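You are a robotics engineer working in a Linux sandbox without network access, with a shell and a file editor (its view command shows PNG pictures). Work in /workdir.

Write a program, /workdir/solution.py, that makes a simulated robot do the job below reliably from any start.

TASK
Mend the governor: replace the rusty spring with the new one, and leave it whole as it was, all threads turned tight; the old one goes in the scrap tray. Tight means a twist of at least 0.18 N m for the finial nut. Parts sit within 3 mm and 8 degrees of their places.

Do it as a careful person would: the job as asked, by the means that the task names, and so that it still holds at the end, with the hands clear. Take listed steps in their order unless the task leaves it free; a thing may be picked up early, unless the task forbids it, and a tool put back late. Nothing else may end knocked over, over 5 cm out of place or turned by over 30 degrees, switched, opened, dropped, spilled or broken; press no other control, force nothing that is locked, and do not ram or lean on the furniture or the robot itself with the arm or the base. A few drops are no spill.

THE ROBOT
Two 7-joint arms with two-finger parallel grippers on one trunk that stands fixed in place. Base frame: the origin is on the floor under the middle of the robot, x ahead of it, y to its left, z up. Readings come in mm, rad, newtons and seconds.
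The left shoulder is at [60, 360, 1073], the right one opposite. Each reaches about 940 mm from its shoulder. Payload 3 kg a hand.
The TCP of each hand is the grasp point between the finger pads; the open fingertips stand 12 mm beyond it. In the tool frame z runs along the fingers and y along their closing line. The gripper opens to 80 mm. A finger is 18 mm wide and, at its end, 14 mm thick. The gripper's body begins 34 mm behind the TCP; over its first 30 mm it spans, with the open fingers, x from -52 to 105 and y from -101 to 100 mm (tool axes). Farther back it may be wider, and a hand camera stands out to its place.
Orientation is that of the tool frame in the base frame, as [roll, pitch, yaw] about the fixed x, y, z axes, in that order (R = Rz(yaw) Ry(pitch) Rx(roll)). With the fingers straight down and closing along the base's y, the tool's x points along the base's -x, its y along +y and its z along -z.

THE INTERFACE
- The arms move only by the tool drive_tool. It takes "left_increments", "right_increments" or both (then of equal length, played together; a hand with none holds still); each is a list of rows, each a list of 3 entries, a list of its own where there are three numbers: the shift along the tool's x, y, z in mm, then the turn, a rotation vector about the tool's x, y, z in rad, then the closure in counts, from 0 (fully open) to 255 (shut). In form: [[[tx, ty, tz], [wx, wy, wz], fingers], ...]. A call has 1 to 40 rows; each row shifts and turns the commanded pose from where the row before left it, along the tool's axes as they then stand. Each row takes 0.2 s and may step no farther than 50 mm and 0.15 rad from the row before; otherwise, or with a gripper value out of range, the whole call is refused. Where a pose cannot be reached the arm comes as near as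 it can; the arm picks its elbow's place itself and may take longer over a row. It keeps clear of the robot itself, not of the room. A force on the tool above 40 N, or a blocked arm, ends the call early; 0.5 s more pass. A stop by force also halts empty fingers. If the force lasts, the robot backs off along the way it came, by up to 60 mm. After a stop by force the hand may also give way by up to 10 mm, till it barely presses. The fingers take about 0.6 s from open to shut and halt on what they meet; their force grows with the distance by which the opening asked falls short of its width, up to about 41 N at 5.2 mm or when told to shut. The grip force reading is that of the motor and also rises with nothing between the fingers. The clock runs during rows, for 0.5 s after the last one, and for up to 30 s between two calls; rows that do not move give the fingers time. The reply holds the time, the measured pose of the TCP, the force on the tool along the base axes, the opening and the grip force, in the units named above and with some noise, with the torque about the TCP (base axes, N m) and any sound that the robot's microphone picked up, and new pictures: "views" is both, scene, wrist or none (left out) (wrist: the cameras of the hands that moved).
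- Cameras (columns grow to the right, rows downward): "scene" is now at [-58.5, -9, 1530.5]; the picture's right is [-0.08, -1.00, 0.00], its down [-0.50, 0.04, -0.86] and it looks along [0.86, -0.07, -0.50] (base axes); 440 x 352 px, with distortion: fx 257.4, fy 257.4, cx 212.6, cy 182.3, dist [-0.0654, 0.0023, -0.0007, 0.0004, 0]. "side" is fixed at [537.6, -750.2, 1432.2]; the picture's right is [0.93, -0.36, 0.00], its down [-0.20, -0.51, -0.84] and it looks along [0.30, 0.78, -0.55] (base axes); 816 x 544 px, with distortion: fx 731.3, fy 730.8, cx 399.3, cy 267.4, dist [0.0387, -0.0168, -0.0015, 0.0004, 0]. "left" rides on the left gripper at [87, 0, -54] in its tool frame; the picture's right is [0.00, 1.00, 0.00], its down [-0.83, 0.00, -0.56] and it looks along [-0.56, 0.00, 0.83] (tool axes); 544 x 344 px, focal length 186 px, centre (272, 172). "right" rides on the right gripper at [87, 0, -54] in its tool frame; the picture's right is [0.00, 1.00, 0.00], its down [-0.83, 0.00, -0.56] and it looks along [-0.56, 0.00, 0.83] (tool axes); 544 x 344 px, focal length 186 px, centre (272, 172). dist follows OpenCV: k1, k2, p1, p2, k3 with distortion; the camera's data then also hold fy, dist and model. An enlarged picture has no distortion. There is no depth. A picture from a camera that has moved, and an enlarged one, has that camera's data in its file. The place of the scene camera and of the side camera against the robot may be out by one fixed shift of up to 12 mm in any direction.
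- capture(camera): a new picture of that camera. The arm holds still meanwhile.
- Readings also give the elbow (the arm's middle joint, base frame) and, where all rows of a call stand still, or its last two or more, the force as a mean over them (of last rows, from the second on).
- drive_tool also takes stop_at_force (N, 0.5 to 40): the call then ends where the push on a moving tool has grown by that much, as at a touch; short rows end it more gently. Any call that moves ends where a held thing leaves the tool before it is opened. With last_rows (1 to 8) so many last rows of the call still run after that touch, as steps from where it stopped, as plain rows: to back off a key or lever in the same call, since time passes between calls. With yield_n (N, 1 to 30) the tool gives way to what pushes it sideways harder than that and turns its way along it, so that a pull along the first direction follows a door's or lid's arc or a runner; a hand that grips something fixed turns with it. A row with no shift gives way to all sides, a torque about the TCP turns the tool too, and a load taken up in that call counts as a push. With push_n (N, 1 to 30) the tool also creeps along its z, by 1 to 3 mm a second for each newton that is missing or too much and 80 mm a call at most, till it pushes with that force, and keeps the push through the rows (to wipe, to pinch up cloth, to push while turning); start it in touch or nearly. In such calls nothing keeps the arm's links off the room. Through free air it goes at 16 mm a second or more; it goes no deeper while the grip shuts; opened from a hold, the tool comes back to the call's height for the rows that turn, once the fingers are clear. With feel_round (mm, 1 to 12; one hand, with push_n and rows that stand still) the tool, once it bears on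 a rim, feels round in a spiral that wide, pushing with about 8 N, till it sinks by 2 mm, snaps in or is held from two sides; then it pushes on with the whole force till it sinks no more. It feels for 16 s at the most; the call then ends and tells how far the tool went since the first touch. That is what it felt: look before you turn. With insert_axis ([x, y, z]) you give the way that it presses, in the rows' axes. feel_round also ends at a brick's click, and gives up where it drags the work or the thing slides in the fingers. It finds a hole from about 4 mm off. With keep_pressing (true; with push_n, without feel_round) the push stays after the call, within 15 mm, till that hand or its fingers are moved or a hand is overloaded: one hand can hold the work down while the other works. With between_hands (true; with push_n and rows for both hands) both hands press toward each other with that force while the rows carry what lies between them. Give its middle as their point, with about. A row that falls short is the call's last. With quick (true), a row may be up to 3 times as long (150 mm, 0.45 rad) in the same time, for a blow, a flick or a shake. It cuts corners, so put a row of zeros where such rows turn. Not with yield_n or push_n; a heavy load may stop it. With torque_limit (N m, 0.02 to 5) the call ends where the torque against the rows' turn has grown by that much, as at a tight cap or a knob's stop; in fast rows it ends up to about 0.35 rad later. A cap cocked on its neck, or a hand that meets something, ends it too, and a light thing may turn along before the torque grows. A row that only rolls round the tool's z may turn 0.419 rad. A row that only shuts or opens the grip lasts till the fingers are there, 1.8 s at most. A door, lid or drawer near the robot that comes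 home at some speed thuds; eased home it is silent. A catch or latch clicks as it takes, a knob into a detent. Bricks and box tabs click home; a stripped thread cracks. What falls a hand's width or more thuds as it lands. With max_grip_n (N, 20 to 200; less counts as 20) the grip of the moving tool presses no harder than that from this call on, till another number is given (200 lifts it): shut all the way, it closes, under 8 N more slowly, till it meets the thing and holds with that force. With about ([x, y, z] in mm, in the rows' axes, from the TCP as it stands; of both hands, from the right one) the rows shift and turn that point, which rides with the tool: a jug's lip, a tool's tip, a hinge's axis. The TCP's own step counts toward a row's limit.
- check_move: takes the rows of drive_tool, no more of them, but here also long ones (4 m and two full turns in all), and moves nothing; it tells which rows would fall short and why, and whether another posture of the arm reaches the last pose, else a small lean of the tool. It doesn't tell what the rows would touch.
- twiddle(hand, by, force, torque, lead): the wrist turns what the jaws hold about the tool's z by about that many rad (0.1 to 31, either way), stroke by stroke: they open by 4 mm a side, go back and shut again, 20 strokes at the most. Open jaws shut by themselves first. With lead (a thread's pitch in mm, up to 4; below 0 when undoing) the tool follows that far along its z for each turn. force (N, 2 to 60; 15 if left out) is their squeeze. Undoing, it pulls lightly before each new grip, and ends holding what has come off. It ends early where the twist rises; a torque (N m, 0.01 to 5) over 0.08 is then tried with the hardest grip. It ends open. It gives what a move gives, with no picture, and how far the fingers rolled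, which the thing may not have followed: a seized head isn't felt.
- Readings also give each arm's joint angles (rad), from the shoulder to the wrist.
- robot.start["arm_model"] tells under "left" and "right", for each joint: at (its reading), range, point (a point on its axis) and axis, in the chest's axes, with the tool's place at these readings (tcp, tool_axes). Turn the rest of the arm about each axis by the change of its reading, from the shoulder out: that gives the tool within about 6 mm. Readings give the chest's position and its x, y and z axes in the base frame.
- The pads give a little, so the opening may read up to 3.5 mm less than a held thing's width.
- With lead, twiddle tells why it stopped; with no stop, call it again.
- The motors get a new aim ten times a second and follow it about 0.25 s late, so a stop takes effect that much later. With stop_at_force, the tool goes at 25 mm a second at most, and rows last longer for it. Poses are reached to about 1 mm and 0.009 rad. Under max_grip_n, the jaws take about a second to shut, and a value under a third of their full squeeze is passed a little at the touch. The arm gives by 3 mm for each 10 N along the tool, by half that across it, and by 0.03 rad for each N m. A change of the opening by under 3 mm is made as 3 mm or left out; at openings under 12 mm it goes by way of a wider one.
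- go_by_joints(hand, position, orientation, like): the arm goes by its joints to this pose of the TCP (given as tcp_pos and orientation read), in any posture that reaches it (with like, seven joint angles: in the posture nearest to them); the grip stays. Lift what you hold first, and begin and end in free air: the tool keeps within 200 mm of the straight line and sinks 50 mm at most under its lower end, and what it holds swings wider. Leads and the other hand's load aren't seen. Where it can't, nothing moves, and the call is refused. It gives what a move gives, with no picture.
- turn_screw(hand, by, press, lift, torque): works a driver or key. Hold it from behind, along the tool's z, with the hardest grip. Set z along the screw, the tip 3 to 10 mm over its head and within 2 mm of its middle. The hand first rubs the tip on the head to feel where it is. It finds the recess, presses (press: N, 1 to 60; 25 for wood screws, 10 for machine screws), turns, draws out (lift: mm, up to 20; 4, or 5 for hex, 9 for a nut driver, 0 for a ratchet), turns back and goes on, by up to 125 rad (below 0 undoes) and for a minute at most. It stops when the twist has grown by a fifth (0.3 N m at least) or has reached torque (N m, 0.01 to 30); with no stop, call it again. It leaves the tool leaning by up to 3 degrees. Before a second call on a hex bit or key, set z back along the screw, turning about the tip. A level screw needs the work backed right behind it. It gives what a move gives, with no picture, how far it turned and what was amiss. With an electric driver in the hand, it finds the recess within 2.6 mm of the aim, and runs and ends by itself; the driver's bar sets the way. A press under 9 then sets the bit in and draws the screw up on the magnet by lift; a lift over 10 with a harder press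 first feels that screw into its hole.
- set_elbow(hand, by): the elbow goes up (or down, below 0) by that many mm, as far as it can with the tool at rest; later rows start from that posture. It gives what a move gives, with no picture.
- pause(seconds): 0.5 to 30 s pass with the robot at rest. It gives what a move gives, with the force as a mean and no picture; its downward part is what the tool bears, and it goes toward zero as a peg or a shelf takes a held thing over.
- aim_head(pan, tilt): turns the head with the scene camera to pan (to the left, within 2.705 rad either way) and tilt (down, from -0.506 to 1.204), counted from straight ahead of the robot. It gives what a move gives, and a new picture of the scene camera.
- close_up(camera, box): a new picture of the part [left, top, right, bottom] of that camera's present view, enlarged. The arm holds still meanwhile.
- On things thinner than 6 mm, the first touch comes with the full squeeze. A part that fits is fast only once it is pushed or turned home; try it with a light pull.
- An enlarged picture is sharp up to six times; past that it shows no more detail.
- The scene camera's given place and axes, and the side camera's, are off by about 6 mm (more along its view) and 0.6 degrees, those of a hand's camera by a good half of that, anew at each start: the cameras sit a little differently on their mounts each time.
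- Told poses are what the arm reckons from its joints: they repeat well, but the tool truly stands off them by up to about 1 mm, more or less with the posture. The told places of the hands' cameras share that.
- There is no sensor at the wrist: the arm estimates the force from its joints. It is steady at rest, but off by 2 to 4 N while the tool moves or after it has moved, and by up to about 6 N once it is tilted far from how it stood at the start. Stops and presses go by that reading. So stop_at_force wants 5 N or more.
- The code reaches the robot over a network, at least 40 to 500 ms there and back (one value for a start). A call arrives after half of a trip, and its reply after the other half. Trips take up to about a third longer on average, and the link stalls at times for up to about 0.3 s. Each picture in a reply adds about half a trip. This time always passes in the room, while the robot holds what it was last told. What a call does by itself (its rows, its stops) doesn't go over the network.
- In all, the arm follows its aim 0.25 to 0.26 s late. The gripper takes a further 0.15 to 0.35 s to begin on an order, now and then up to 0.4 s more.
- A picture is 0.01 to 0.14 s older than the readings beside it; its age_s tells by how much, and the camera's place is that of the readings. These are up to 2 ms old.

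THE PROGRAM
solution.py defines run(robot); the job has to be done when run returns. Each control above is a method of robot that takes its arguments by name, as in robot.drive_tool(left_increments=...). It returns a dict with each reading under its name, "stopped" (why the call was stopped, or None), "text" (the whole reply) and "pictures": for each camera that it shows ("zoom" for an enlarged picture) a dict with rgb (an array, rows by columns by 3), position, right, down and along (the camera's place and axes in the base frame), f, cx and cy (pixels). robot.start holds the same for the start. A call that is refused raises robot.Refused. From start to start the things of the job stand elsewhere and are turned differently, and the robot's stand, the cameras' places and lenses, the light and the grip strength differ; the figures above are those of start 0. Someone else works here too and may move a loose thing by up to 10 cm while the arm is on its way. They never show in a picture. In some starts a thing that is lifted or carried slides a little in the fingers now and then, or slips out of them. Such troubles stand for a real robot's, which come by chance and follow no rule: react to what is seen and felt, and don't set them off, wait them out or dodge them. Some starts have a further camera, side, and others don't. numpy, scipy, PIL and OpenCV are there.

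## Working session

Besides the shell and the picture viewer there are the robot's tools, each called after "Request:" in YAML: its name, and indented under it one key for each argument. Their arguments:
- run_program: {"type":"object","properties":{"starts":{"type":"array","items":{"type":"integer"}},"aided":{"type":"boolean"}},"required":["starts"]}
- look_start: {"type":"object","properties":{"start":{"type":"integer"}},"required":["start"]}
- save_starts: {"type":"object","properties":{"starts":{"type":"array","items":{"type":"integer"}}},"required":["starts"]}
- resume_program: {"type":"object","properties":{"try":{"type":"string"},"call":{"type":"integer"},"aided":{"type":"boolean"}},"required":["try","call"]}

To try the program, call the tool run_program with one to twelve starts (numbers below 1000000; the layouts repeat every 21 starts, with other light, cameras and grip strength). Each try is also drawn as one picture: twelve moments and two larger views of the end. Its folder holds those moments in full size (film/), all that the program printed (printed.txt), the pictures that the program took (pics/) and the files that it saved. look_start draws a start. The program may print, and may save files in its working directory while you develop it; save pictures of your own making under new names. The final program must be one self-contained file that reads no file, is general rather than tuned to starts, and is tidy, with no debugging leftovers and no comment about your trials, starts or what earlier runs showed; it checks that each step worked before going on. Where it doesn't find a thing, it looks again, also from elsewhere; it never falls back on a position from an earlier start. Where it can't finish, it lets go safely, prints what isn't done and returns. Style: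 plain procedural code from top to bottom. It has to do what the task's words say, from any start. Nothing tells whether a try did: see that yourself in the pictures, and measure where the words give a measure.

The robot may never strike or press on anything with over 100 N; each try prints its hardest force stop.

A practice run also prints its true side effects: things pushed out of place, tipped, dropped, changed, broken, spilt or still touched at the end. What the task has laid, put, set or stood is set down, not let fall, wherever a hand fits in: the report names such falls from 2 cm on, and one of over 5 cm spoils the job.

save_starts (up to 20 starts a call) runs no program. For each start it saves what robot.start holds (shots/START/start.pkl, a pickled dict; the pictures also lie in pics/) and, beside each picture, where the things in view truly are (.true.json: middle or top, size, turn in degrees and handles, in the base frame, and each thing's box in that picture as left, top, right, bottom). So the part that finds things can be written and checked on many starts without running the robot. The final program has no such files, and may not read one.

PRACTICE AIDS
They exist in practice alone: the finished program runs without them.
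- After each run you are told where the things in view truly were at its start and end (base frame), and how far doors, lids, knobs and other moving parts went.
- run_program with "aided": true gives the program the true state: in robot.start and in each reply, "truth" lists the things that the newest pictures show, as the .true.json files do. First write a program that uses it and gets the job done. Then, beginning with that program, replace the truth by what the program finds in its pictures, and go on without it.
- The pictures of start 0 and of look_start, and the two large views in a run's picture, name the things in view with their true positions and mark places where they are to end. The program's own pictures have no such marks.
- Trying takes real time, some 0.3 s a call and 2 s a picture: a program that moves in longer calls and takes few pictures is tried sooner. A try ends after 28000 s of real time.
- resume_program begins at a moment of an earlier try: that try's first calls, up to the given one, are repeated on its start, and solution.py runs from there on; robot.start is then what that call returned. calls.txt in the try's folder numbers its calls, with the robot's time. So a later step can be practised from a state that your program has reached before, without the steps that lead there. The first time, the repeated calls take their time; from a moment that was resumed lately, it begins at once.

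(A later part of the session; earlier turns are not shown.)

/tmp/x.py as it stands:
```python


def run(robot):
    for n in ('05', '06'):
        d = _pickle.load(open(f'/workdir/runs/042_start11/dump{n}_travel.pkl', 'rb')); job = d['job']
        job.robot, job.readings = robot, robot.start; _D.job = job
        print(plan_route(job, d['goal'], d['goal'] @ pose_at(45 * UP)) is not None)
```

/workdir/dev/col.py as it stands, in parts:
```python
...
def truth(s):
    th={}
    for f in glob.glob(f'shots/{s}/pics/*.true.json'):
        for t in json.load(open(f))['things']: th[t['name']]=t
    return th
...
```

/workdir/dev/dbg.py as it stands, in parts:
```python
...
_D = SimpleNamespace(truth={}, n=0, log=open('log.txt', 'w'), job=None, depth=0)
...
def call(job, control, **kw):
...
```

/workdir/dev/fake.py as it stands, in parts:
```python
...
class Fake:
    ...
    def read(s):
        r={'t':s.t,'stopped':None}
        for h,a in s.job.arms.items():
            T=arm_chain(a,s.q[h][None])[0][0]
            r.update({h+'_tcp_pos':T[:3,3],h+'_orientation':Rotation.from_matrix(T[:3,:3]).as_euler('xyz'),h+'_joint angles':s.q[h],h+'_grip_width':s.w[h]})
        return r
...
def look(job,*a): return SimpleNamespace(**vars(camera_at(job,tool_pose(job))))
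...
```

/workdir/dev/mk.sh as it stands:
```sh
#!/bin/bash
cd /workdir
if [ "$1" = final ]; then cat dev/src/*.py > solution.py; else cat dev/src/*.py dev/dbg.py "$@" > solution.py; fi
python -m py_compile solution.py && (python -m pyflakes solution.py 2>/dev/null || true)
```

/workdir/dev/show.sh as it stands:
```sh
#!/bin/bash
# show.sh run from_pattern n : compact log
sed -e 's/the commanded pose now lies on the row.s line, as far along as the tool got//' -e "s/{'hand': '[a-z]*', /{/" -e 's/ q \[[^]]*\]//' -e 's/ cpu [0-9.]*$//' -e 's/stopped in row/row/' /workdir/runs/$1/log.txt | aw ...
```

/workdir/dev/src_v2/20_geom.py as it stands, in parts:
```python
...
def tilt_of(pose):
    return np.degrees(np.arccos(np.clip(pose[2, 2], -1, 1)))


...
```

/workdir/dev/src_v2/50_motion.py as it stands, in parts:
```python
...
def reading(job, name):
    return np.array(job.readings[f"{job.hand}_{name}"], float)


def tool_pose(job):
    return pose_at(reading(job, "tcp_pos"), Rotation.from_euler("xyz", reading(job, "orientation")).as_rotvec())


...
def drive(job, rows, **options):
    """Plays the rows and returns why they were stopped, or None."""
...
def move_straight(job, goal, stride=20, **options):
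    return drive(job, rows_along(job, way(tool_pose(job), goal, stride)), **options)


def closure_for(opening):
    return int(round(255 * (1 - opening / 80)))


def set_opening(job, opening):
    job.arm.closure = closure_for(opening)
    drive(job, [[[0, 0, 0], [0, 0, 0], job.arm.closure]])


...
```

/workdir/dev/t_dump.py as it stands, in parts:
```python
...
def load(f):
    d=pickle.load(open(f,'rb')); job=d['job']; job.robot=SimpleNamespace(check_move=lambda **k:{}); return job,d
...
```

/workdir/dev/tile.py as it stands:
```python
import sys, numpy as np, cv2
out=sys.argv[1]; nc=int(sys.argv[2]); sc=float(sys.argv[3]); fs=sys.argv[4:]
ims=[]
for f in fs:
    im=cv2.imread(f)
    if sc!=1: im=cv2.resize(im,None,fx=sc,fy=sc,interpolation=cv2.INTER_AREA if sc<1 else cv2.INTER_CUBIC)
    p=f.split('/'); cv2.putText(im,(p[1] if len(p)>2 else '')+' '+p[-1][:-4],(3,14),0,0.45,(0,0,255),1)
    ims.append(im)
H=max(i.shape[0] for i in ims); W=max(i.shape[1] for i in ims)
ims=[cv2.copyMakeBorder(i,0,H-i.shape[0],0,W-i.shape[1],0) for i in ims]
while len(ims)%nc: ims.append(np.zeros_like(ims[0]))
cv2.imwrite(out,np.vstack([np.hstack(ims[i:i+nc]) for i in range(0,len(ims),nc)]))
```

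View /workdir/v/a.png

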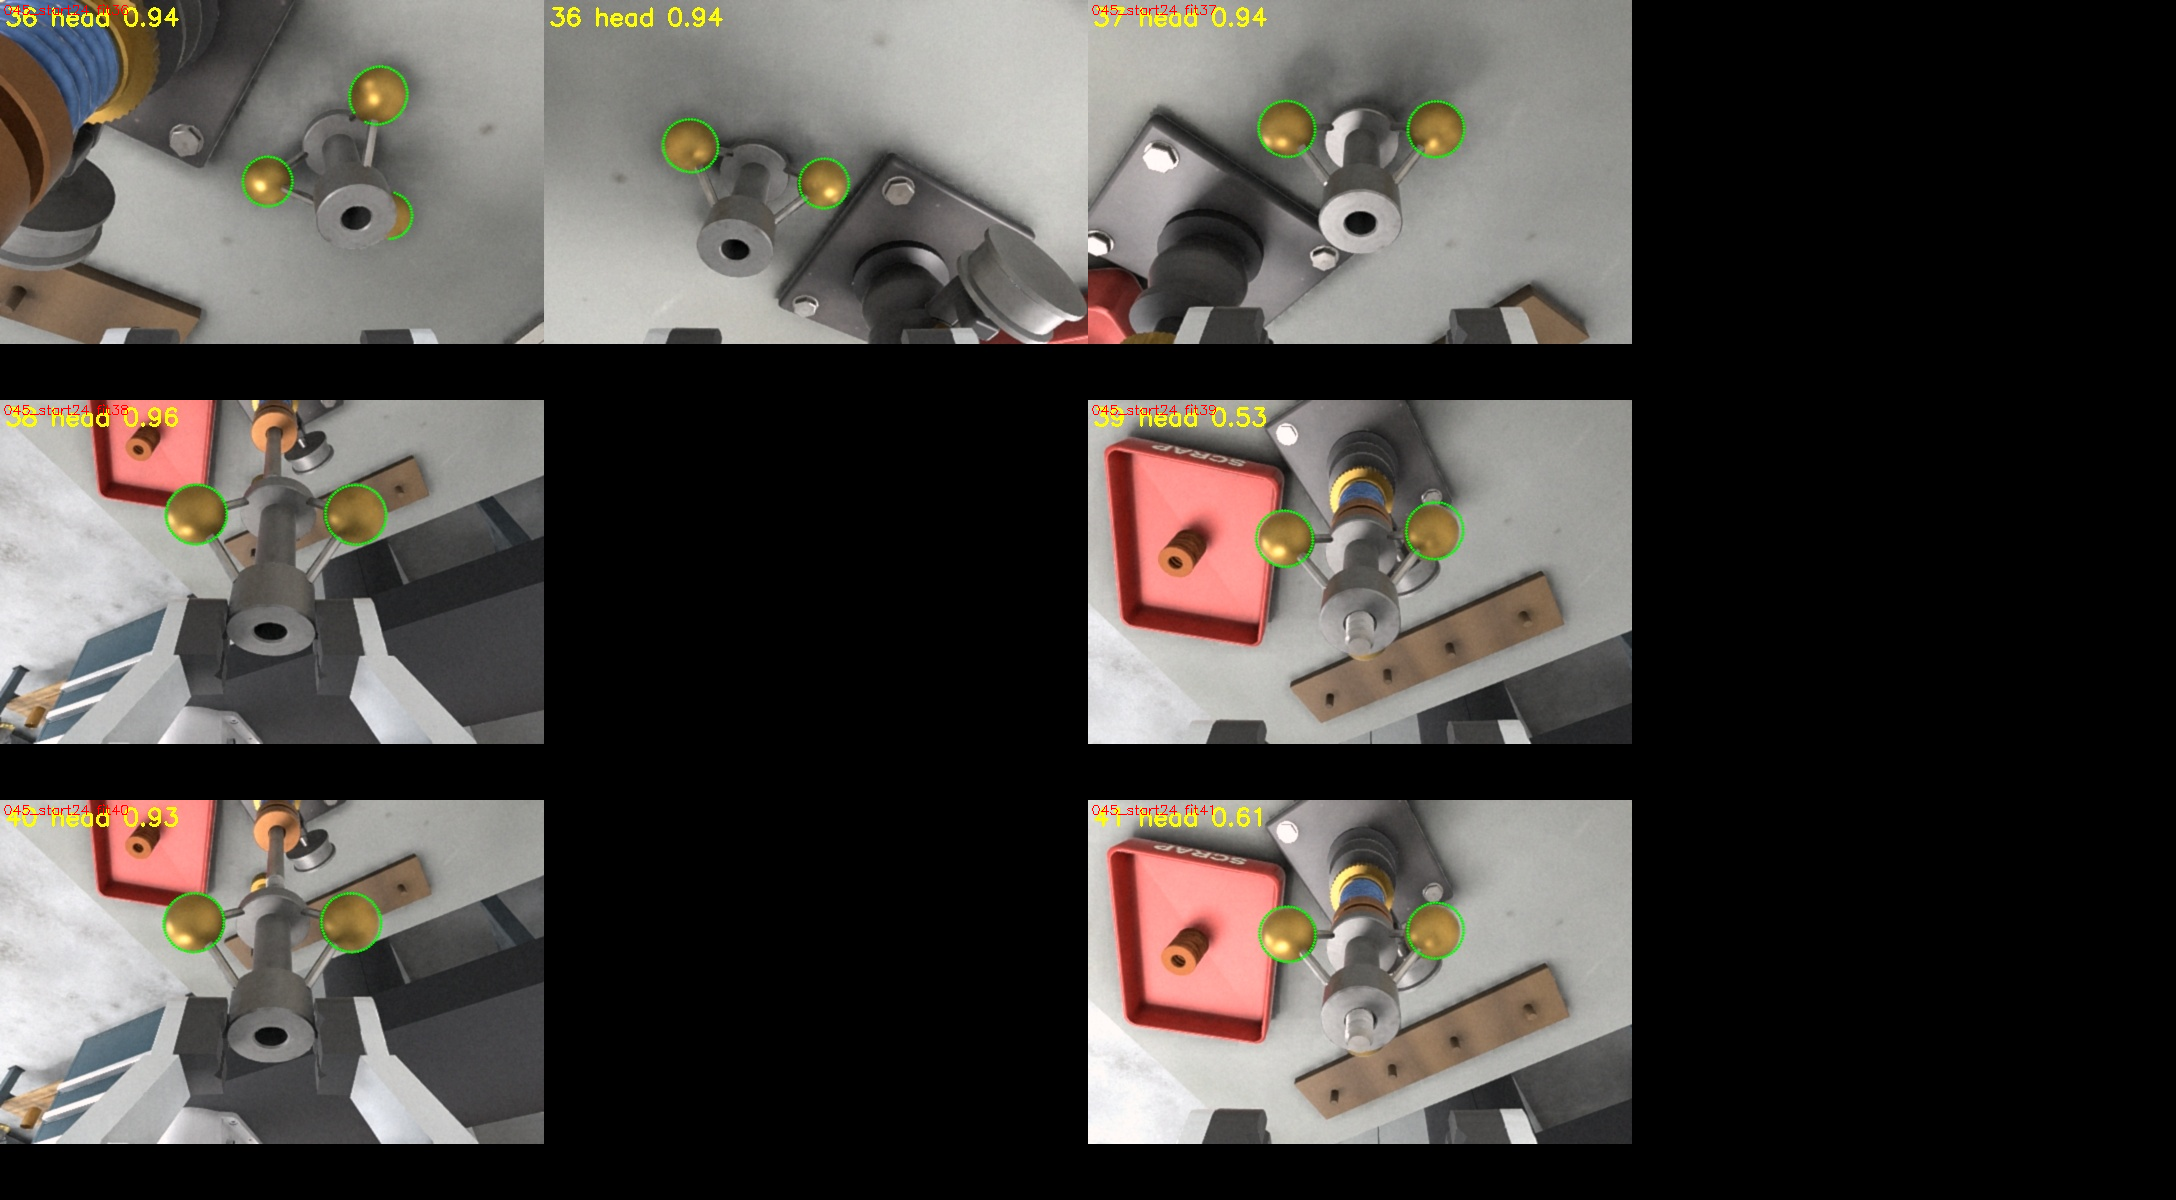

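```bash
cd /workdir; dev/show.sh 045_start29 410 500 200 | grep "fit" | cut -c1-170; python3 dev/tile.py v/a.png 2 0.8 runs/045_start29/fit27.jpg runs/045_start29/fit28.jpg runs/045_start29/fit5[5-9].jpg runs/045_start29/fit6[01].jpg
```

```text
 967.5 #410        fit51 head found 0.97 mid [640.7 -11.3 766.6] tilt 0.0 moved [ 0.8 -0.9 -0.6] | err [-2.3 -5.3  0.6] true tilt 0 yaw -31.0
 967.5 #410        fit52 head found 0.72 mid [641.5 -11.4 765.1] tilt 0.0 moved [ 0.8 -0.1  0. ] | err [-1.5 -5.4 -0.9] true tilt 0 yaw -31.0
 967.5 #410        fit53 head found 0.97 mid [640.9 -11.3 766.5] tilt 0.4 moved [ 0.2  0.  -0.1] | err [-2.1 -5.3  0.5] true tilt 0 yaw -31.0
 972.2 #415        fit54 head found 0.98 mid [640.8 -10.8 766.5] tilt 0.0 moved [ 0.1  0.5 -0.1] | err [-2.2 -4.8  0.5] true tilt 0 yaw -31.0
1010.2 #442        fit55 head found 0.55 mid [713.9  30.6 766.5] tilt 60.0 moved [-7.5 16.  -0.6] | err [ 8.9 -6.4 -1.5] true tilt 119 yaw -137.0
1010.2 #442        fit56 head found 0.45 mid [715.5  30.1 763.4] tilt 60.0 moved [ 1.6 -0.5  0. ] | err [10.5 -6.9 -4.6] true tilt 119 yaw -137.0
1010.2 #442        fit57 head found 0.94 mid [712.9  28.5 768. ] tilt 61.5 moved [-1.  -2.1  1.5] | err [ 7.9 -8.5  0. ] true tilt 119 yaw -137.0
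1021.1 #448        fit58 head found 0.90 mid [712.9  28.1 768. ] tilt 61.5 moved [ 0.  -0.4 -0. ] | err [ 7.9 -8.9  0. ] true tilt 119 yaw -137.0
1038.5 #457          fit59 head found 0.21 mid [648.  -94.3 797.8] tilt 13.3 moved [-0.3  0.9 -0.2] | err [ 2.  -6.3 10.8] true tilt 168 yaw -160.0
1038.5 #457          fit60 head found 0.30 mid [648.4 -95.2 797.6] tilt 0.8 moved [  5.2 -14.2  -7. ] | err [ 2.4 -7.2 10.6] true tilt 168 yaw -160.0
1052.8 #467          fit61 head found 0.21 mid [600.2  25.  798.2] tilt 14.2 moved [-0.   0.  -0.1] | err [ 3.2 -7.  10.2] true tilt 167 yaw -150.0
1052.8 #467          fit62 head found 0.30 mid [600.5  24.5 798.1] tilt 2.5 moved [  7.9 -13.5  -6.9] | err [ 3.5 -7.5 10.1] true tilt 167 yaw -150.0
1065.4 #476          fit63 head found 0.21 mid [647.9 -22.7 798.1] tilt 13.9 moved [ 0.  -0.1  0.1] | err [ 3.9 -6.7 10.1] true tilt 168 yaw -151.0
1065.4 #476          fit64 head found 0.29 mid [648.2 -23.3 798. ] tilt 2.5 moved [  7.9 -13.8  -6.7] | err [ 4.2 -7.3 10. ] true tilt 168 yaw -151.0
1092.6 #485          fit65 head found 0.21 mid [828.7 -82.1 793.1] tilt 59.8 moved [ 0.3 -0.  -0.1] | err [12.7 -2.1  1.1] true tilt 122 yaw -100.0
1092.6 #485          fit66 head found 0.32 mid [829.2 -82.2 792.4] tilt 48.4 moved [  6.5  -1.1 -16.3] | err [13.2 -2.2  0.4] true tilt 122 yaw -100.0
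```

View /workdir/v/a.png

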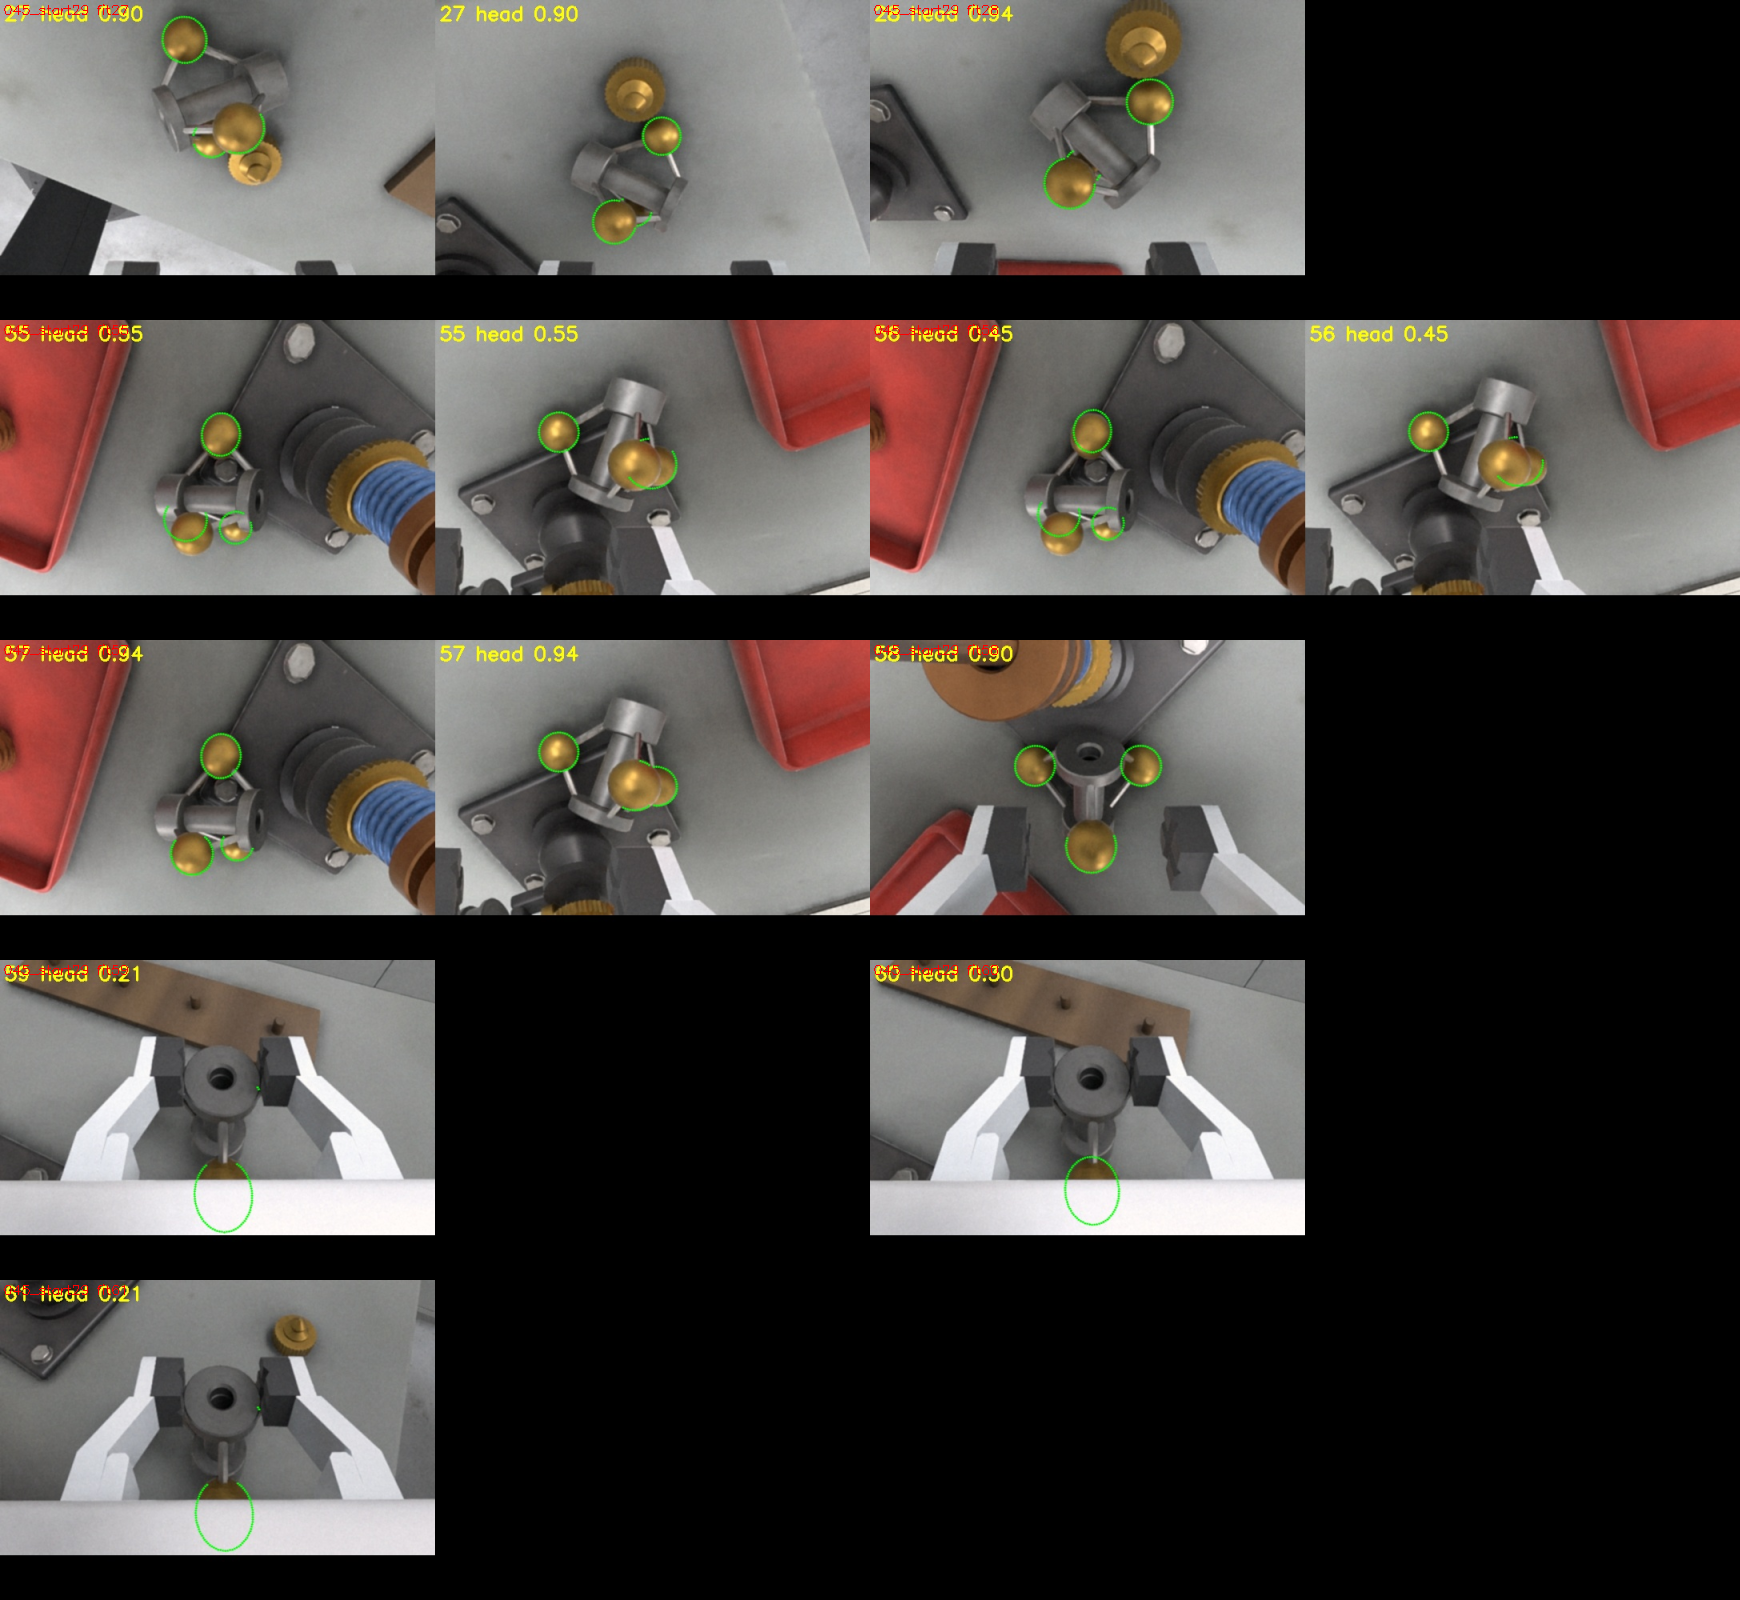

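```bash
cd /workdir; for s in 42 39; do n=$(grep "bring nut spindle" runs/045_start$s/log.txt | sed 's/.*#\s*\([0-9]*\).*/\1/'); dev/show.sh 045_start$s $n 600 175 | awk '/fit/{k++; if (k%3) next} {print}' | head -48; echo; done; grep -n -B6 -A8 "40 N\|force on the tool\|blocked" runs/045_start25/log.txt | cut -c1-220 | head -40
```

```text
 592.9 #236  bring nut spindle
 592.9 #236    pick nut
 606.1 #245      = pick held nut tcp [ 711.  -221.3  783.4] tilt 0 head -129 w 26.0
 606.1 #245    put_on_spindle nut
 606.1 #245      carry
 610.3 #249          fit32 nut found 0.87 mid [ 799.9 -154.5  947.6] tilt 0.3 moved [0.3 0.3 0.3] | err [-0.1  0.5 -1.4] true tilt 0 yaw 0.0
 611.1 #250        = carry goal [ 800.3 -155.3  911.2] tcp [ 800.9 -155.3  950.4] tilt 0 head -130 w 26.0
 611.1 #250      lower
 613.4 #251          > drive_tool {'stop_at_force': 6} tcp [ 800.1 -154.5  932.5] w 26.0 F [-2.7  1.8 -3.9] | row 8 (right hand): touch;  
 613.4 #251        = lower -0.1
 613.4 #251      tighten
 635.6 #252          > twiddle {'by': 12.5, 'force': 22, 'lead': 1.25, 'torque': 0.25} tcp [ 802.5 -156.9  937.5] w 0.0 F [ 0.2 -1.2 -0.2] | heard: thud, thud fingers rolled: 
 637.5 #254        = tighten False
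 637.5 #254    find nut
 666.7 #278        fit35 nut found 0.74 mid [ 926.  -122.   748.5] tilt 132.0 moved [0.7 0.5 0. ] | err [ 2.  -5.  -0.5] true tilt 132 yaw 5.0
 666.7 #278    pick nut
 666.7 #278      nudge nut
 666.7 #278  give_up

 563.7 #256  bring nut spindle
 563.7 #256    pick nut
 576.1 #265      = pick held nut tcp [636.8 134.  783.2] tilt 0 head 70 w 25.8
 576.1 #265    put_on_spindle nut
 576.1 #265      carry
 580.6 #269          fit34 nut found 1.00 mid [750.4  -5.2 947.8] tilt 1.0 moved [-0.  -0.2 -0.2] | err [-0.6 -0.2 -1.2] true tilt 0 yaw 112.0
 581.5 #270        = carry goal [750.5  -4.9 911.5] tcp [750.8  -4.9 950.1] tilt 1 head 80 w 25.8
 581.5 #270      lower
 583.7 #271          > drive_tool {'stop_at_force': 6} tcp [750.   -4.9 932.7] w 25.8 F [-2.8  0.3 -3. ] | row 8 (left hand): touch;  
 583.7 #271        = lower 0.1
 583.7 #271      tighten
 605.4 #272          > twiddle {'by': 12.5, 'force': 22, 'lead': 1.25, 'torque': 0.25} tcp [754.2  -5.  935.9] w 0.0 F [-0.7 -0.2  0.7] | heard: thud fingers rolled: 2.269 str
 607.4 #274        = tighten False
 607.4 #274    find nut
 633.0 #299        fit37 nut found 0.99 mid [808.  -51.4 748.8] tilt 132.0 moved [-0.   0.4  0. ] | err [ 1.   0.6 -0.2] true tilt 132 yaw 86.0
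 633.0 #299    pick nut
 680.7 #317      = pick held nut tcp [801.7 -53.8 790.4] tilt 14 head -43 w 26.4
 680.7 #317    set_down
 680.7 #317      carry
 693.2 #322        = carry goal [605.2 115.  757.7] tcp [608.1 116.8 790.1] tilt 14 head -34 w 26.4
 693.2 #322      lower
 696.4 #323          > drive_tool {'stop_at_force': 6} tcp [608.5 116.7 760.1] w 26.4 F [ 0.2 -0.8  0. ] | row 12 (right hand): touch;  
 696.4 #323        = lower -0.5
 700.0 #326      > set_elbow {'by': 14.469535134357784} tcp [613.2 106.4 803.3] w 41.5 F [ 0.1 -1.3 -0.7] |  [ 320.1 -217.  1210.2]
 708.6 #329    find nut
 716.9 #336        > set_elbow {'by': 15.781443393371319} tcp [ 688.    27.6 1041.1] w 40.0 F [ 0.   0.3 -1.1] |  [ 286.9  291.1 1297.1]
 725.4 #343        > set_elbow {'by': 27.596991272911737} tcp [ 688.8   27.5 1040.7] w 40.0 F [ 0.  -0.9  0. ] |  [ 292.   294.8 1293. ]
 732.7 #349        fit40 nut found 0.99 mid [615.7 133.6 748.1] tilt 132.0 moved [ 0.2 -2.6 -6.5] | err [ 0.7  0.6 -0.9] true tilt 132 yaw 121.0
 732.7 #349    pick nut
 741.9 #354        fit43 nut found 0.99 mid [616.4 133.5 748.8] tilt 132.0 moved [ 0.6 -0.2 -0. ] | err [ 1.4  0.5 -0.2] true tilt 132 yaw 121.0
 748.5 #358      = pick held nut tcp [614.  136.9 788.2] tilt 22 head -45 w 25.8
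 748.5 #358    set_down
 748.5 #358      carry
 777.0 #365        = carry goal [764.1 109.4 752.8] tcp [765.4 105.3 787.2] tilt 20 head -70 w 25.8
 777.0 #365      lower
 780.2 #366          > drive_tool {'stop_at_force': 6} tcp [765.3 106.1 757.8] w 25.8 F [0.4 0.8 1.4] | row 12 (left hand): touch;  
 780.2 #366        = lower 0.2
 782.5 #368    find nut
 807.9 #389        fit46 nut found 0.96 mid [767.1  97.9 752.8] tilt 90.0 moved [ 0. -0.  0.] | err [ 0.1 -0.1 -1.2] true tilt 90 yaw 20.0
 807.9 #389    pick nut
 810.6 #391        > set_elbow {'by': 15.092652365250615} tcp [699.1 128.  842.6] w 41.8 F [ 0.2 -1.1 -0.8] |  [ 289.8  221.9 1259.1]
 820.2 #399      = pick held nut tcp [764.7 106.2 787.7] tilt 20 head -71 w 25.8
 820.2 #399    set_down
 820.2 #399      carry
 836.7 #404          fit49 nut found 0.86 mid [696.8  97.3 783.7] tilt 90.0 moved [-0.   0.2 -0.1] | err [-0.2  0.3 -0.3] true tilt 90 yaw 0.0
 837.6 #405        = carry goal [696.5 110.1 752.8] tcp [696.3 106.4 787.5] tilt 20 head -90 w 25.8
 837.6 #405      lower
 840.8 #406          > drive_tool {'stop_at_force': 6} tcp [695.9 106.4 758.1] w 25.8 F [1.1 0.  0.7] | row 12 (left hand): touch;  

39- 341.3 #102          > drive_tool {'stop_at_force': 6} tcp [565.8  36.4 793.8] w 23.8 F [-0.8  1.4 -2.5] | stopped in row 12 (right hand): touch; the commanded pose now lies on the row's line, as far along as the tool
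40- 342.4 #103          > drive_tool {'stop_at_force': 6} tcp [565.2  35.5 793.8] w 23.8 F [ 0.4  0.3 -2.4] | stopped in row 3 (right hand): touch; the commanded pose now lies on the row's line, as far along as the tool 
41- 342.4 #103        = lower 2.3 cpu 0.0
42- 345.2 #106        fit13 head found 0.94 mid [563.6  33.8 766.8] tilt 0.0 moved [-1.3 -1.6 -0.1] | err [-5.4 -3.2  0.8] true tilt 0 yaw -65.0
43- 345.2 #106  bring sleeve bench
44- 345.2 #106    pick sleeve
45: 360.4 #114        > drive_tool {} tcp [749.9  -5.9 858.2] w 25.4 F [ 2.3 -0.8 -2.8] | stops so far: 1, the hardest at 40 N stopped in row 1 (right hand): the force on the tool passed its limit at 40 N (the readings a
46- 365.0 #115      = pick held sleeve tcp [750.1  -6.3 954.8] tilt 48 head 100 q [ 0.38  0.83 -0.09  1.24  1.    1.18  1.25] w 25.4 cpu 0.7
47- 365.0 #115    set_down
48- 365.0 #115      carry
49- 371.4 #119          fit14 sleeve found 1.00 mid [564.2 -47.1 778.5] tilt 1.4 moved [-0.3  0.9 -0. ] | err [ 0.2 -0.1 -0.5] true tilt 0 yaw -81.0
50- 372.5 #120        = carry goal [564.3 -48.1 738.6] tcp [563.9 -48.  788. ] tilt 49 head 111 q [ 0.38  0.68 -0.02  1.94  1.19  0.97  0.65] w 25.4 cpu 2.0
51- 372.5 #120      lower
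52: 375.6 #121          > drive_tool {'stop_at_force': 6} tcp [564.5 -48.4 759.2] w 25.4 F [ 1.4  0.8 -4.3] | stops so far: 1, the hardest at 40 N stopped in row 12 (right hand): touch; the commanded pose now lies on the
53- 375.6 #121        = lower 0.6 cpu 0.0
54- 378.4 #124        fit15 sleeve found 0.87 mid [564.2 -48.1 749.2] tilt 0.3 moved [-0.1 -0.3  0. ] | err [ 0.2 -1.1 -0.8] true tilt 0 yaw -80.0
55- 378.4 #124  bring rusty spring tray
56- 378.4 #124    pick rusty spring
57- 394.7 #132      = pick held rusty spring tcp [750.7  -5.9 959.9] tilt 50 head 100 q [ 0.36  0.83 -0.08  1.24  1.03  1.19  1.23] w 21.1 cpu 0.4
58- 394.7 #132    put_in_tray rusty spring
59- 405.1 #138        fit16 tray found 0.95 mid [685.5 143.9 750.1] tilt 0.0 moved [-0.2  0.1  0. ] | err [ 0.5 -1.1 -1.9] true tilt 0 yaw -90.0
60- 405.1 #138      set_down
61- 405.1 #138        carry
62- 415.1 #142            fit17 rusty spring found 0.99 mid [686.  144.7 789.4] tilt 12.5 moved [0.  0.3 0.7] | err [-0.  -0.3 -0.6] true tilt 14 yaw -101.0
63- 416.3 #143          = carry goal [685.5 140.6 745.2] tcp [684.6 146.4 799.1] tilt 35 head 90 q [ 0.67  1.07 -0.07  1.2   0.91  0.69  1.55] w 21.1 cpu 0.3
64- 416.3 #143        lower
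65: 419.6 #144            > drive_tool {'stop_at_force': 6} tcp [685.7 145.7 770.2] w 21.1 F [-0.2 -0.4 -3. ] | stops so far: 1, the hardest at 40 N stopped in row 12 (right hand): touch; the commanded pose now lies on t
66- 419.6 #144          = lower 1.3 cpu 0.0
67- 422.3 #146    find rusty spring
68- 449.3 #165        fit18 rusty spring found 0.99 mid [684.6 136.9 756.7] tilt 0.0 moved [ 0.3 -4.   2.6] | err [ 0.6 -1.1 -1.3] true tilt 0 yaw -101.0
69- 449.3 #165        fit19 rusty spring found 0.47 mid [684.7 137.3 752.1] tilt 0.0 moved [0.1 0.4 0. ] | err [ 0.7 -0.7 -5.9] true tilt 0 yaw -101.0
70- 449.3 #165        fit20 rusty spring found 0.89 mid [684.7 136.8 756.6] tilt 2.4 moved [ 0.1 -0.1 -0.1] | err [ 0.7 -1.2 -1.4] true tilt 0 yaw -101.0
71- 449.3 #165  bring new spring spindle
72- 449.3 #165    pick new spring
73- 459.8 #170        fit21 new spring found 0.98 mid [ 656.  -109.3  752.1] tilt 0.0 moved [ 0.4 -0.7  0. ] | err [-0.  -1.3 -1.9] true tilt 0 yaw 171.0
74- 467.0 #174      = pick held new spring tcp [ 656.6 -109.7  793.8] tilt 50 head -51 q [ 1.02  0.84 -0.52  1.81 -0.8   0.72 -0.93] w 21.4 cpu 0.6
75- 467.0 #174    put_on_spindle new spring
76- 467.0 #174      carry
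77: 468.4 #175          > set_elbow {'hand': 'right', 'by': 14.765006291343752} tcp [ 656.4 -109.1  794.1] w 21.4 F [-1.1  0.6  2.2] | stops so far: 1, the hardest at 40 N [ 262.9 -164.8 1238.9]
78- 473.1 #179          fit22 new spring found 1.00 mid [749.5  -5.9 948.2] tilt 0.4 moved [-0.3  0.3  0.4] | err [ 0.5 -0.9 -2.8] true tilt 0 yaw 172.0
```

```bash
cd /workdir; for s in 42 39; do grep "twiddle.*'by': 12.5" runs/045_start$s/log.txt | cut -c60-520; done; echo; python - <<'E'
import glob,re
for f in sorted(glob.glob('runs/0[345]*/log.txt')):
    L=open(f).read().split('\n')
    for i,l in enumerate(L):
        if l.strip().endswith(' tighten') and '=' not in l:
            prev=[x for x in L[max(0,i-8):i] if 'drive_tool' in x][-1]
            low=[x for x in L[max(0,i-8):i] if '= lower' in x][-1]
            tw=L[i+1]
            g=lambda s,p:(re.search(p,s) or [0,'-'])[1]
            print(f[5:17].ljust(13),g(prev,r'tcp (\[[^]]*\])'),g(prev,r'F (\[[^]]*\])'),g(low,r'lower (\S+)'),'->',g(tw,r'tcp (\[[^]]*\])'),g(tw,r' w (\S+)'),tw.split('|')[1].replace('fingers rolled','r').replace('stops so far: 1, the hardest at 40 N','')[:70])
E
sed -n 45,46p runs/045_start25/log.txt | cut -c100-500
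```

```text
, 'force': 22, 'lead': 1.25, 'torque': 0.25} tcp [ 802.5 -156.9  937.5] w 0.0 F [ 0.2 -1.2 -0.2] | heard: thud, thud fingers rolled: 2.443 strokes: 2 stopped: the grip shut on nothing 
 'force': 22, 'lead': 1.25, 'torque': 0.25} tcp [754.2  -5.  935.9] w 0.0 F [-0.7 -0.2  0.7] | heard: thud fingers rolled: 2.269 strokes: 2 stopped: the grip shut on nothing 
 'force': 22, 'lead': 1.25, 'torque': 0.25} tcp [749.8  -5.4 936.5] w 0.0 F [ 0.1 -0.2  0. ] | heard: thud, thud fingers rolled: 11.694 strokes: 5 stopped: the grip shut on nothing 

031_start19/  [750.   -4.8 934.2] [ 0.6  1.4 -0.7] 0.5 -> [749.9  -5.5 931. ] 41.0  r: 12.497 strokes: 6 
032_start1/l  [494.1 -99.  932.6] [0.5 0.6 0.1] -0.3 -> [494.8 -99.9 930.7] 41.0  r: 12.497 strokes: 5 
032_start18/  [750.1  -4.9 933. ] [ 0.3  1.6 -1. ] -0.3 -> [749.9  -5.2 930.1] 41.2  r: 12.497 strokes: 5 
032_start3/l  [ 544.7 -101.   935.1] [ 0.7  0.7 -1.4] 1.4 -> [ 545.6 -100.4  931.8] 41.1  r: 12.497 strokes: 5 
032_start5/l  [ 546.1 -199.5  932.8] [1.4 3.7 0.5] -0.3 -> [ 545.1 -199.7  929.9] 41.0  r: 12.497 strokes: 5 
032_start6/l  [545.  -49.5 934.2] [ 0.  -0.7  1.4] 0.4 -> [545.4 -51.1 932.7] 41.0  r: 12.497 strokes: 5 
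032_start7/l  [545.9 -99.4 936.3] [-0.9  0.2  0.7] 1.0 -> [546.1 -98.8 934.4] 41.1  r: 12.497 strokes: 5 
032_start9/l  [ 750.6 -104.4  931. ] [ 1.7  0.4 -0.4] 0.1 -> [ 750.2 -105.   930.5] 41.0  r: 12.497 strokes: 6 
042_start13/  [445.7 -99.8 933.5] [ 1.3 -2.6 -3.9] -0.3 -> [ 444.9 -100.3  931.4] 40.0  r: 12.497 strokes: 5 
042_start14/  [ 750.  -104.9  932.5] [-0.1  0.   0.9] 0.1 -> [ 749.7 -105.6  929.5] 41.5  r: 12.497 strokes: 5 
042_start15/  [ 543.7 -100.6  934.6] [-1.4  0.4  2.1] -0.1 -> [ 543.9 -100.6  932.3] 41.1  r: 12.497 strokes: 5 
042_start16/  [749.9  94.7 934. ] [ 0.3 -0.7  2.3] 0.5 -> [750.1  94.2 931.8] 41.2  r: 12.497 strokes: 6 
042_start21/  [ 799.6 -155.3  932.1] [0.7 0.4 1.9] 0.3 -> [ 799.7 -155.9  930.4] 41.0  r: 12.497 strokes: 6 
045_start23/  [ 495.1 -150.2  932.1] [1.3 0.6 1.6] 0.5 -> [ 494.7 -149.5  930.3] 41.0  r: 12.497 strokes: 5 
045_start23/  [ 495.4 -149.8  932.7] [-0.9  2.8  0.9] 0.3 -> [ 494.5 -150.2  929.7] 41.0  r: 12.497 strokes: 5 
045_start25/  [750.5  -4.9 931.6] [-0.7  3.8 -3.9] -0.9 -> [749.6  -4.9 928.8] 41.0   r: 12.497 strokes: 6 
045_start31/  [545.1 -99.5 933.6] [-1.4 -1.9  0.3] -0.1 -> [544.9 -99.4 931.8] 41.2  r: 12.497 strokes: 5 
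045_start32/  [ 444.7 -199.2  932.8] [ 0.1 -2.1  0.2] 0.7 -> [ 445.  -199.8  930.7] 40.2  r: 12.497 strokes: 5 
045_start33/  [748.5  -4.9 932.9] [-0.2 -0.2  0.9] 0.5 -> [751.   -5.3 930.7] 40.9  r: 12.497 strokes: 5 
045_start38/  [545.6 -99.7 935.7] [ 1.2 -1.3  0.3] -0.5 -> [545.6 -99.5 933.2] 41.2  r: 12.497 strokes: 5 
045_start39/  [750.   -4.9 932.7] [-2.8  0.3 -3. ] 0.1 -> [754.2  -5.  935.9] 0.0  heard: thud r: 2.269 strokes: 2 stopped: the grip shut on nothing 
045_start39/  [749.8  -5.4 933. ] [-1.8 -0.8 -2.6] -0.3 -> [749.8  -5.4 936.5] 0.0  heard: thud, thud r: 11.694 strokes: 5 stopped: the grip shut on noth
045_start41/  [750.6 195.  932.6] [ 0.7 -1.4 -2. ] 0.3 -> [750.4 194.9 931.7] 41.0  r: 12.497 strokes: 5 
045_start42/  [ 800.1 -154.5  932.5] [-2.7  1.8 -3.9] -0.1 -> [ 802.5 -156.9  937.5] 0.0  heard: thud, thud r: 2.443 strokes: 2 stopped: the grip shut on nothi
045_start53/  [ 444.9 -199.8  933.3] [ 0.4 -0.8  1.1] -0.4 -> [ 445.1 -199.8  931.6] 41.0  r: 12.497 strokes: 5 
: 1, the hardest at 40 N stopped in row 1 (right hand): the force on the tool passed its limit at 40 N (the readings are from after the stop) 
1.24  1.    1.18  1.25] w 25.4 cpu 0.7
```

```bash
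cd /workdir; sed -n 249,254p runs/045_start42/calls.txt; cat > dev/x_base.py <<'E'


def resumed(robot, run):
    job = _pickle.load(open(f'/workdir/runs/{run}/dump01_ready.pkl', 'rb'))['job']
    job.robot, job.readings, job.misses, job.tried_spots = robot, robot.start, 0, []
    job.arm.closure = closure_for(float(reading(job, 'grip_width'))); _D.job = job
    return job


def show(job, tag, name='finial nut'):
    look(job, tool_pose(job)[:3, 3], 70); t = _D.truth.get(name, {})
    print(tag, 't', job.readings['t'], 'tcp', reading(job, 'tcp_pos'), 'tilt', round(180 - tilt_of(tool_pose(job)), 1), 'w', reading(job, 'grip_width'), 'F', reading(job, 'contact_force'), 'q7', reading(job, 'joint angles')[6], '| true', t.get('centre'), t.get('tilt'), t.get('yaw'))
E
cat dev/x_base.py > /tmp/x.py; cat >> /tmp/x.py <<'E'


def run(robot):
    job = resumed(robot, '045_start42'); job.arm.closure = 255
    show(job, 'start')
    for k in range(4):
        r = call(job, 'twiddle', hand=job.hand, by=1.2, force=22, lead=1.25, torque=0.25)
        print([l for l in r['text'].split('\n') if not l.startswith(('left_', 'right_', 't:', 'chest', 'head'))])
        show(job, f'tw{k}')
E
dev/mk.sh /tmp/x.py
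```

```text
249 610.3 s close_up
250 611.1 s drive_tool
251 613.4 s drive_tool
252 635.6 s twiddle
253 636.4 s drive_tool
254 637.5 s drive_tool
```

Request:
resume_program:
  try: "045_start42"
  call: 251
  aided: true

```text
start 42: the program ran to its end; ended at 628 s after 9 calls; force stops 0; side effects: none; picture: runs/046_start42/film.png
truly, at the start (base frame, mm): spring middle [866.0, -128.0, 751.0], turned -88.0 degrees; governor sleeve middle [800.0, -155.0, 850.0], turned -90.0 degrees; three-ball governor head middle [805.0, -155.0, 886.0], turned -90.0 degrees; finial nut middle [800.0, -155.0, 925.0], turned -90.0 degrees; rusty spring middle [800.0, -155.0, 826.0], turned -90.0 degrees; scrap tray top [735.0, -5.0, 744.0], turned -90.0 degrees
truly, at the end (base frame, mm): spring middle [800.0, -155.0, 826.0], turned -145.0 degrees; governor sleeve middle [800.0, -155.0, 850.0], turned -140.0 degrees; three-ball governor head middle [805.0, -154.0, 886.0], turned -87.0 degrees; finial nut middle [865.0, -204.0, 753.0], turned -149.0 degrees; rusty spring middle [733.0, 0.0, 758.0], turned 119.0 degrees; scrap tray top [735.0, -5.0, 744.0], turned -90.0 degrees; peg board middle [765.0, -310.0, 750.0], turned -90.0 degrees; scrap tray middle [735.0, -5.0, 752.0], turned -90.0 degrees; leaflet middle [1067.0, -163.0, 873.0], turned -89.0 degrees; red handwheel middle [825.0, 110.0, 749.0], turned -90.0 degrees; steam whistle middle [741.0, 114.0, 749.0], turned -100.0 degrees; bronze injector middle [904.0, 114.0, 749.0], turned -78.0 degrees; pressure gauge middle [650.0, 114.0, 749.0], turned -82.0 degrees; brown card box right side middle [770.0, 202.0, 741.0], turned to 0.0 degrees (shut 90.0, open 0.0); brown card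 box right back ear middle [858.0, 202.0, 741.0], turned to 0.0 degrees (shut 90.0, open 0.0); brown card box right front ear middle [680.0, 202.0, 741.0], turned to -0.0 degrees (shut 90.0, open 0.0)
truly, parts that move: brown card box right side turns from 90 (shut) to 0 (open) degrees: 0 at the start, 0 to 0 on the way, 0 at the end; brown card box right back ear turns from 90 (shut) to 0 (open) degrees: 0 at the start, 0 to 0 on the way, 0 at the end; brown card box right front ear turns from 90 (shut) to 0 (open) degrees: -0 at the start, -0 to -0 on the way, -0 at the end; brown card box right lid wing turns from 90 (shut) to 0 (open) degrees: 0 at the start, 0 to 0 on the way, 0 at the end; brown card box inner wall turns from 90 (shut) to 0 (open) degrees: 0 at the start, 0 to 0 on the way, 0 at the end; brown card box front wall turns from 90 (shut) to 0 (open) degrees: -0 at the start, -0 to -0 on the way, -0 at the end
start t 613.4 tcp [ 800.  -154.4  932.4] tilt 0.4 w 26.0 F [-2.7  1.8 -3.9] q7 -0.576 | true [800.0, -155.0, 932.0] 0 -2.0
['heard: thud', 'fingers rolled: 1.204', 'strokes: 2']
tw0 t 620.3 tcp [ 802.5 -155.9  935.9] tilt 0.3 w 41.2 F [-1.7 -1.3  1.6] q7 0.553 | true [865.0, -204.0, 753.0] 0 -149.0
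['fingers rolled: 0.0', 'strokes: 0', 'stopped: the jaws are shut, and hold nothing']
tw1 t 623.7 tcp [ 802.5 -155.9  935.9] tilt 0.3 w 0.0 F [-1.9 -1.1  1.7] q7 0.553 | true [865.0, -204.0, 753.0] 0 -149.0
['fingers rolled: 0.0', 'strokes: 0', 'stopped: the jaws are shut, and hold nothing']
tw2 t 625.8 tcp [ 802.5 -155.9  935.9] tilt 0.3 w 0.0 F [-1.8 -1.2  1.9] q7 0.553 | true [865.0, -204.0, 753.0] 0 -149.0
['fingers rolled: 0.0', 'strokes: 0', 'stopped: the jaws are shut, and hold nothing']
tw3 t 628.0 tcp [ 802.5 -155.9  935.9] tilt 0.3 w 0.0 F [-1.9 -1.4  1.7] q7 0.553 | true [865.0, -204.0, 753.0] 0 -149.0
```

```bash
cd /workdir; cat dev/x_base.py > /tmp/x.py; cat >> /tmp/x.py <<'E'


def run(robot):
    job = resumed(robot, '045_start42'); job.arm.closure = 255
    print(job.arm.limits[6])
    def txt(): return [l for l in job.readings['text'].split('\n') if not l.startswith(('left_', 'right_', 't:', 'chest', 'head'))]
    def pull(tag):
        z = tool_pose(job)
        s = drive(job, [[[0, 0, -1], [0, 0, 0], 255]] * 3); show(job, f'  pull {tag} {s}')
        move_straight(job, z, 1); show(job, '  back')
    show(job, 'start')
    call(job, 'pause', seconds=1); show(job, 'paused')
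    pull('a')
    drive(job, [[[0, 0, 0], [0, 0, 0], 255]] * 4, push_n=6); print(txt()); show(job, 'pushed')
    pull('b')
    for k in range(3):
        drive(job, [[[0, 0, 0], [0, 0, 0.15], 255]] * 6, push_n=6); print(txt()); show(job, f'turned {k}')
        pull(k)
    set_opening(job, 40); show(job, 'open')
E
dev/mk.sh /tmp/x.py
```

```text
(no output)
```

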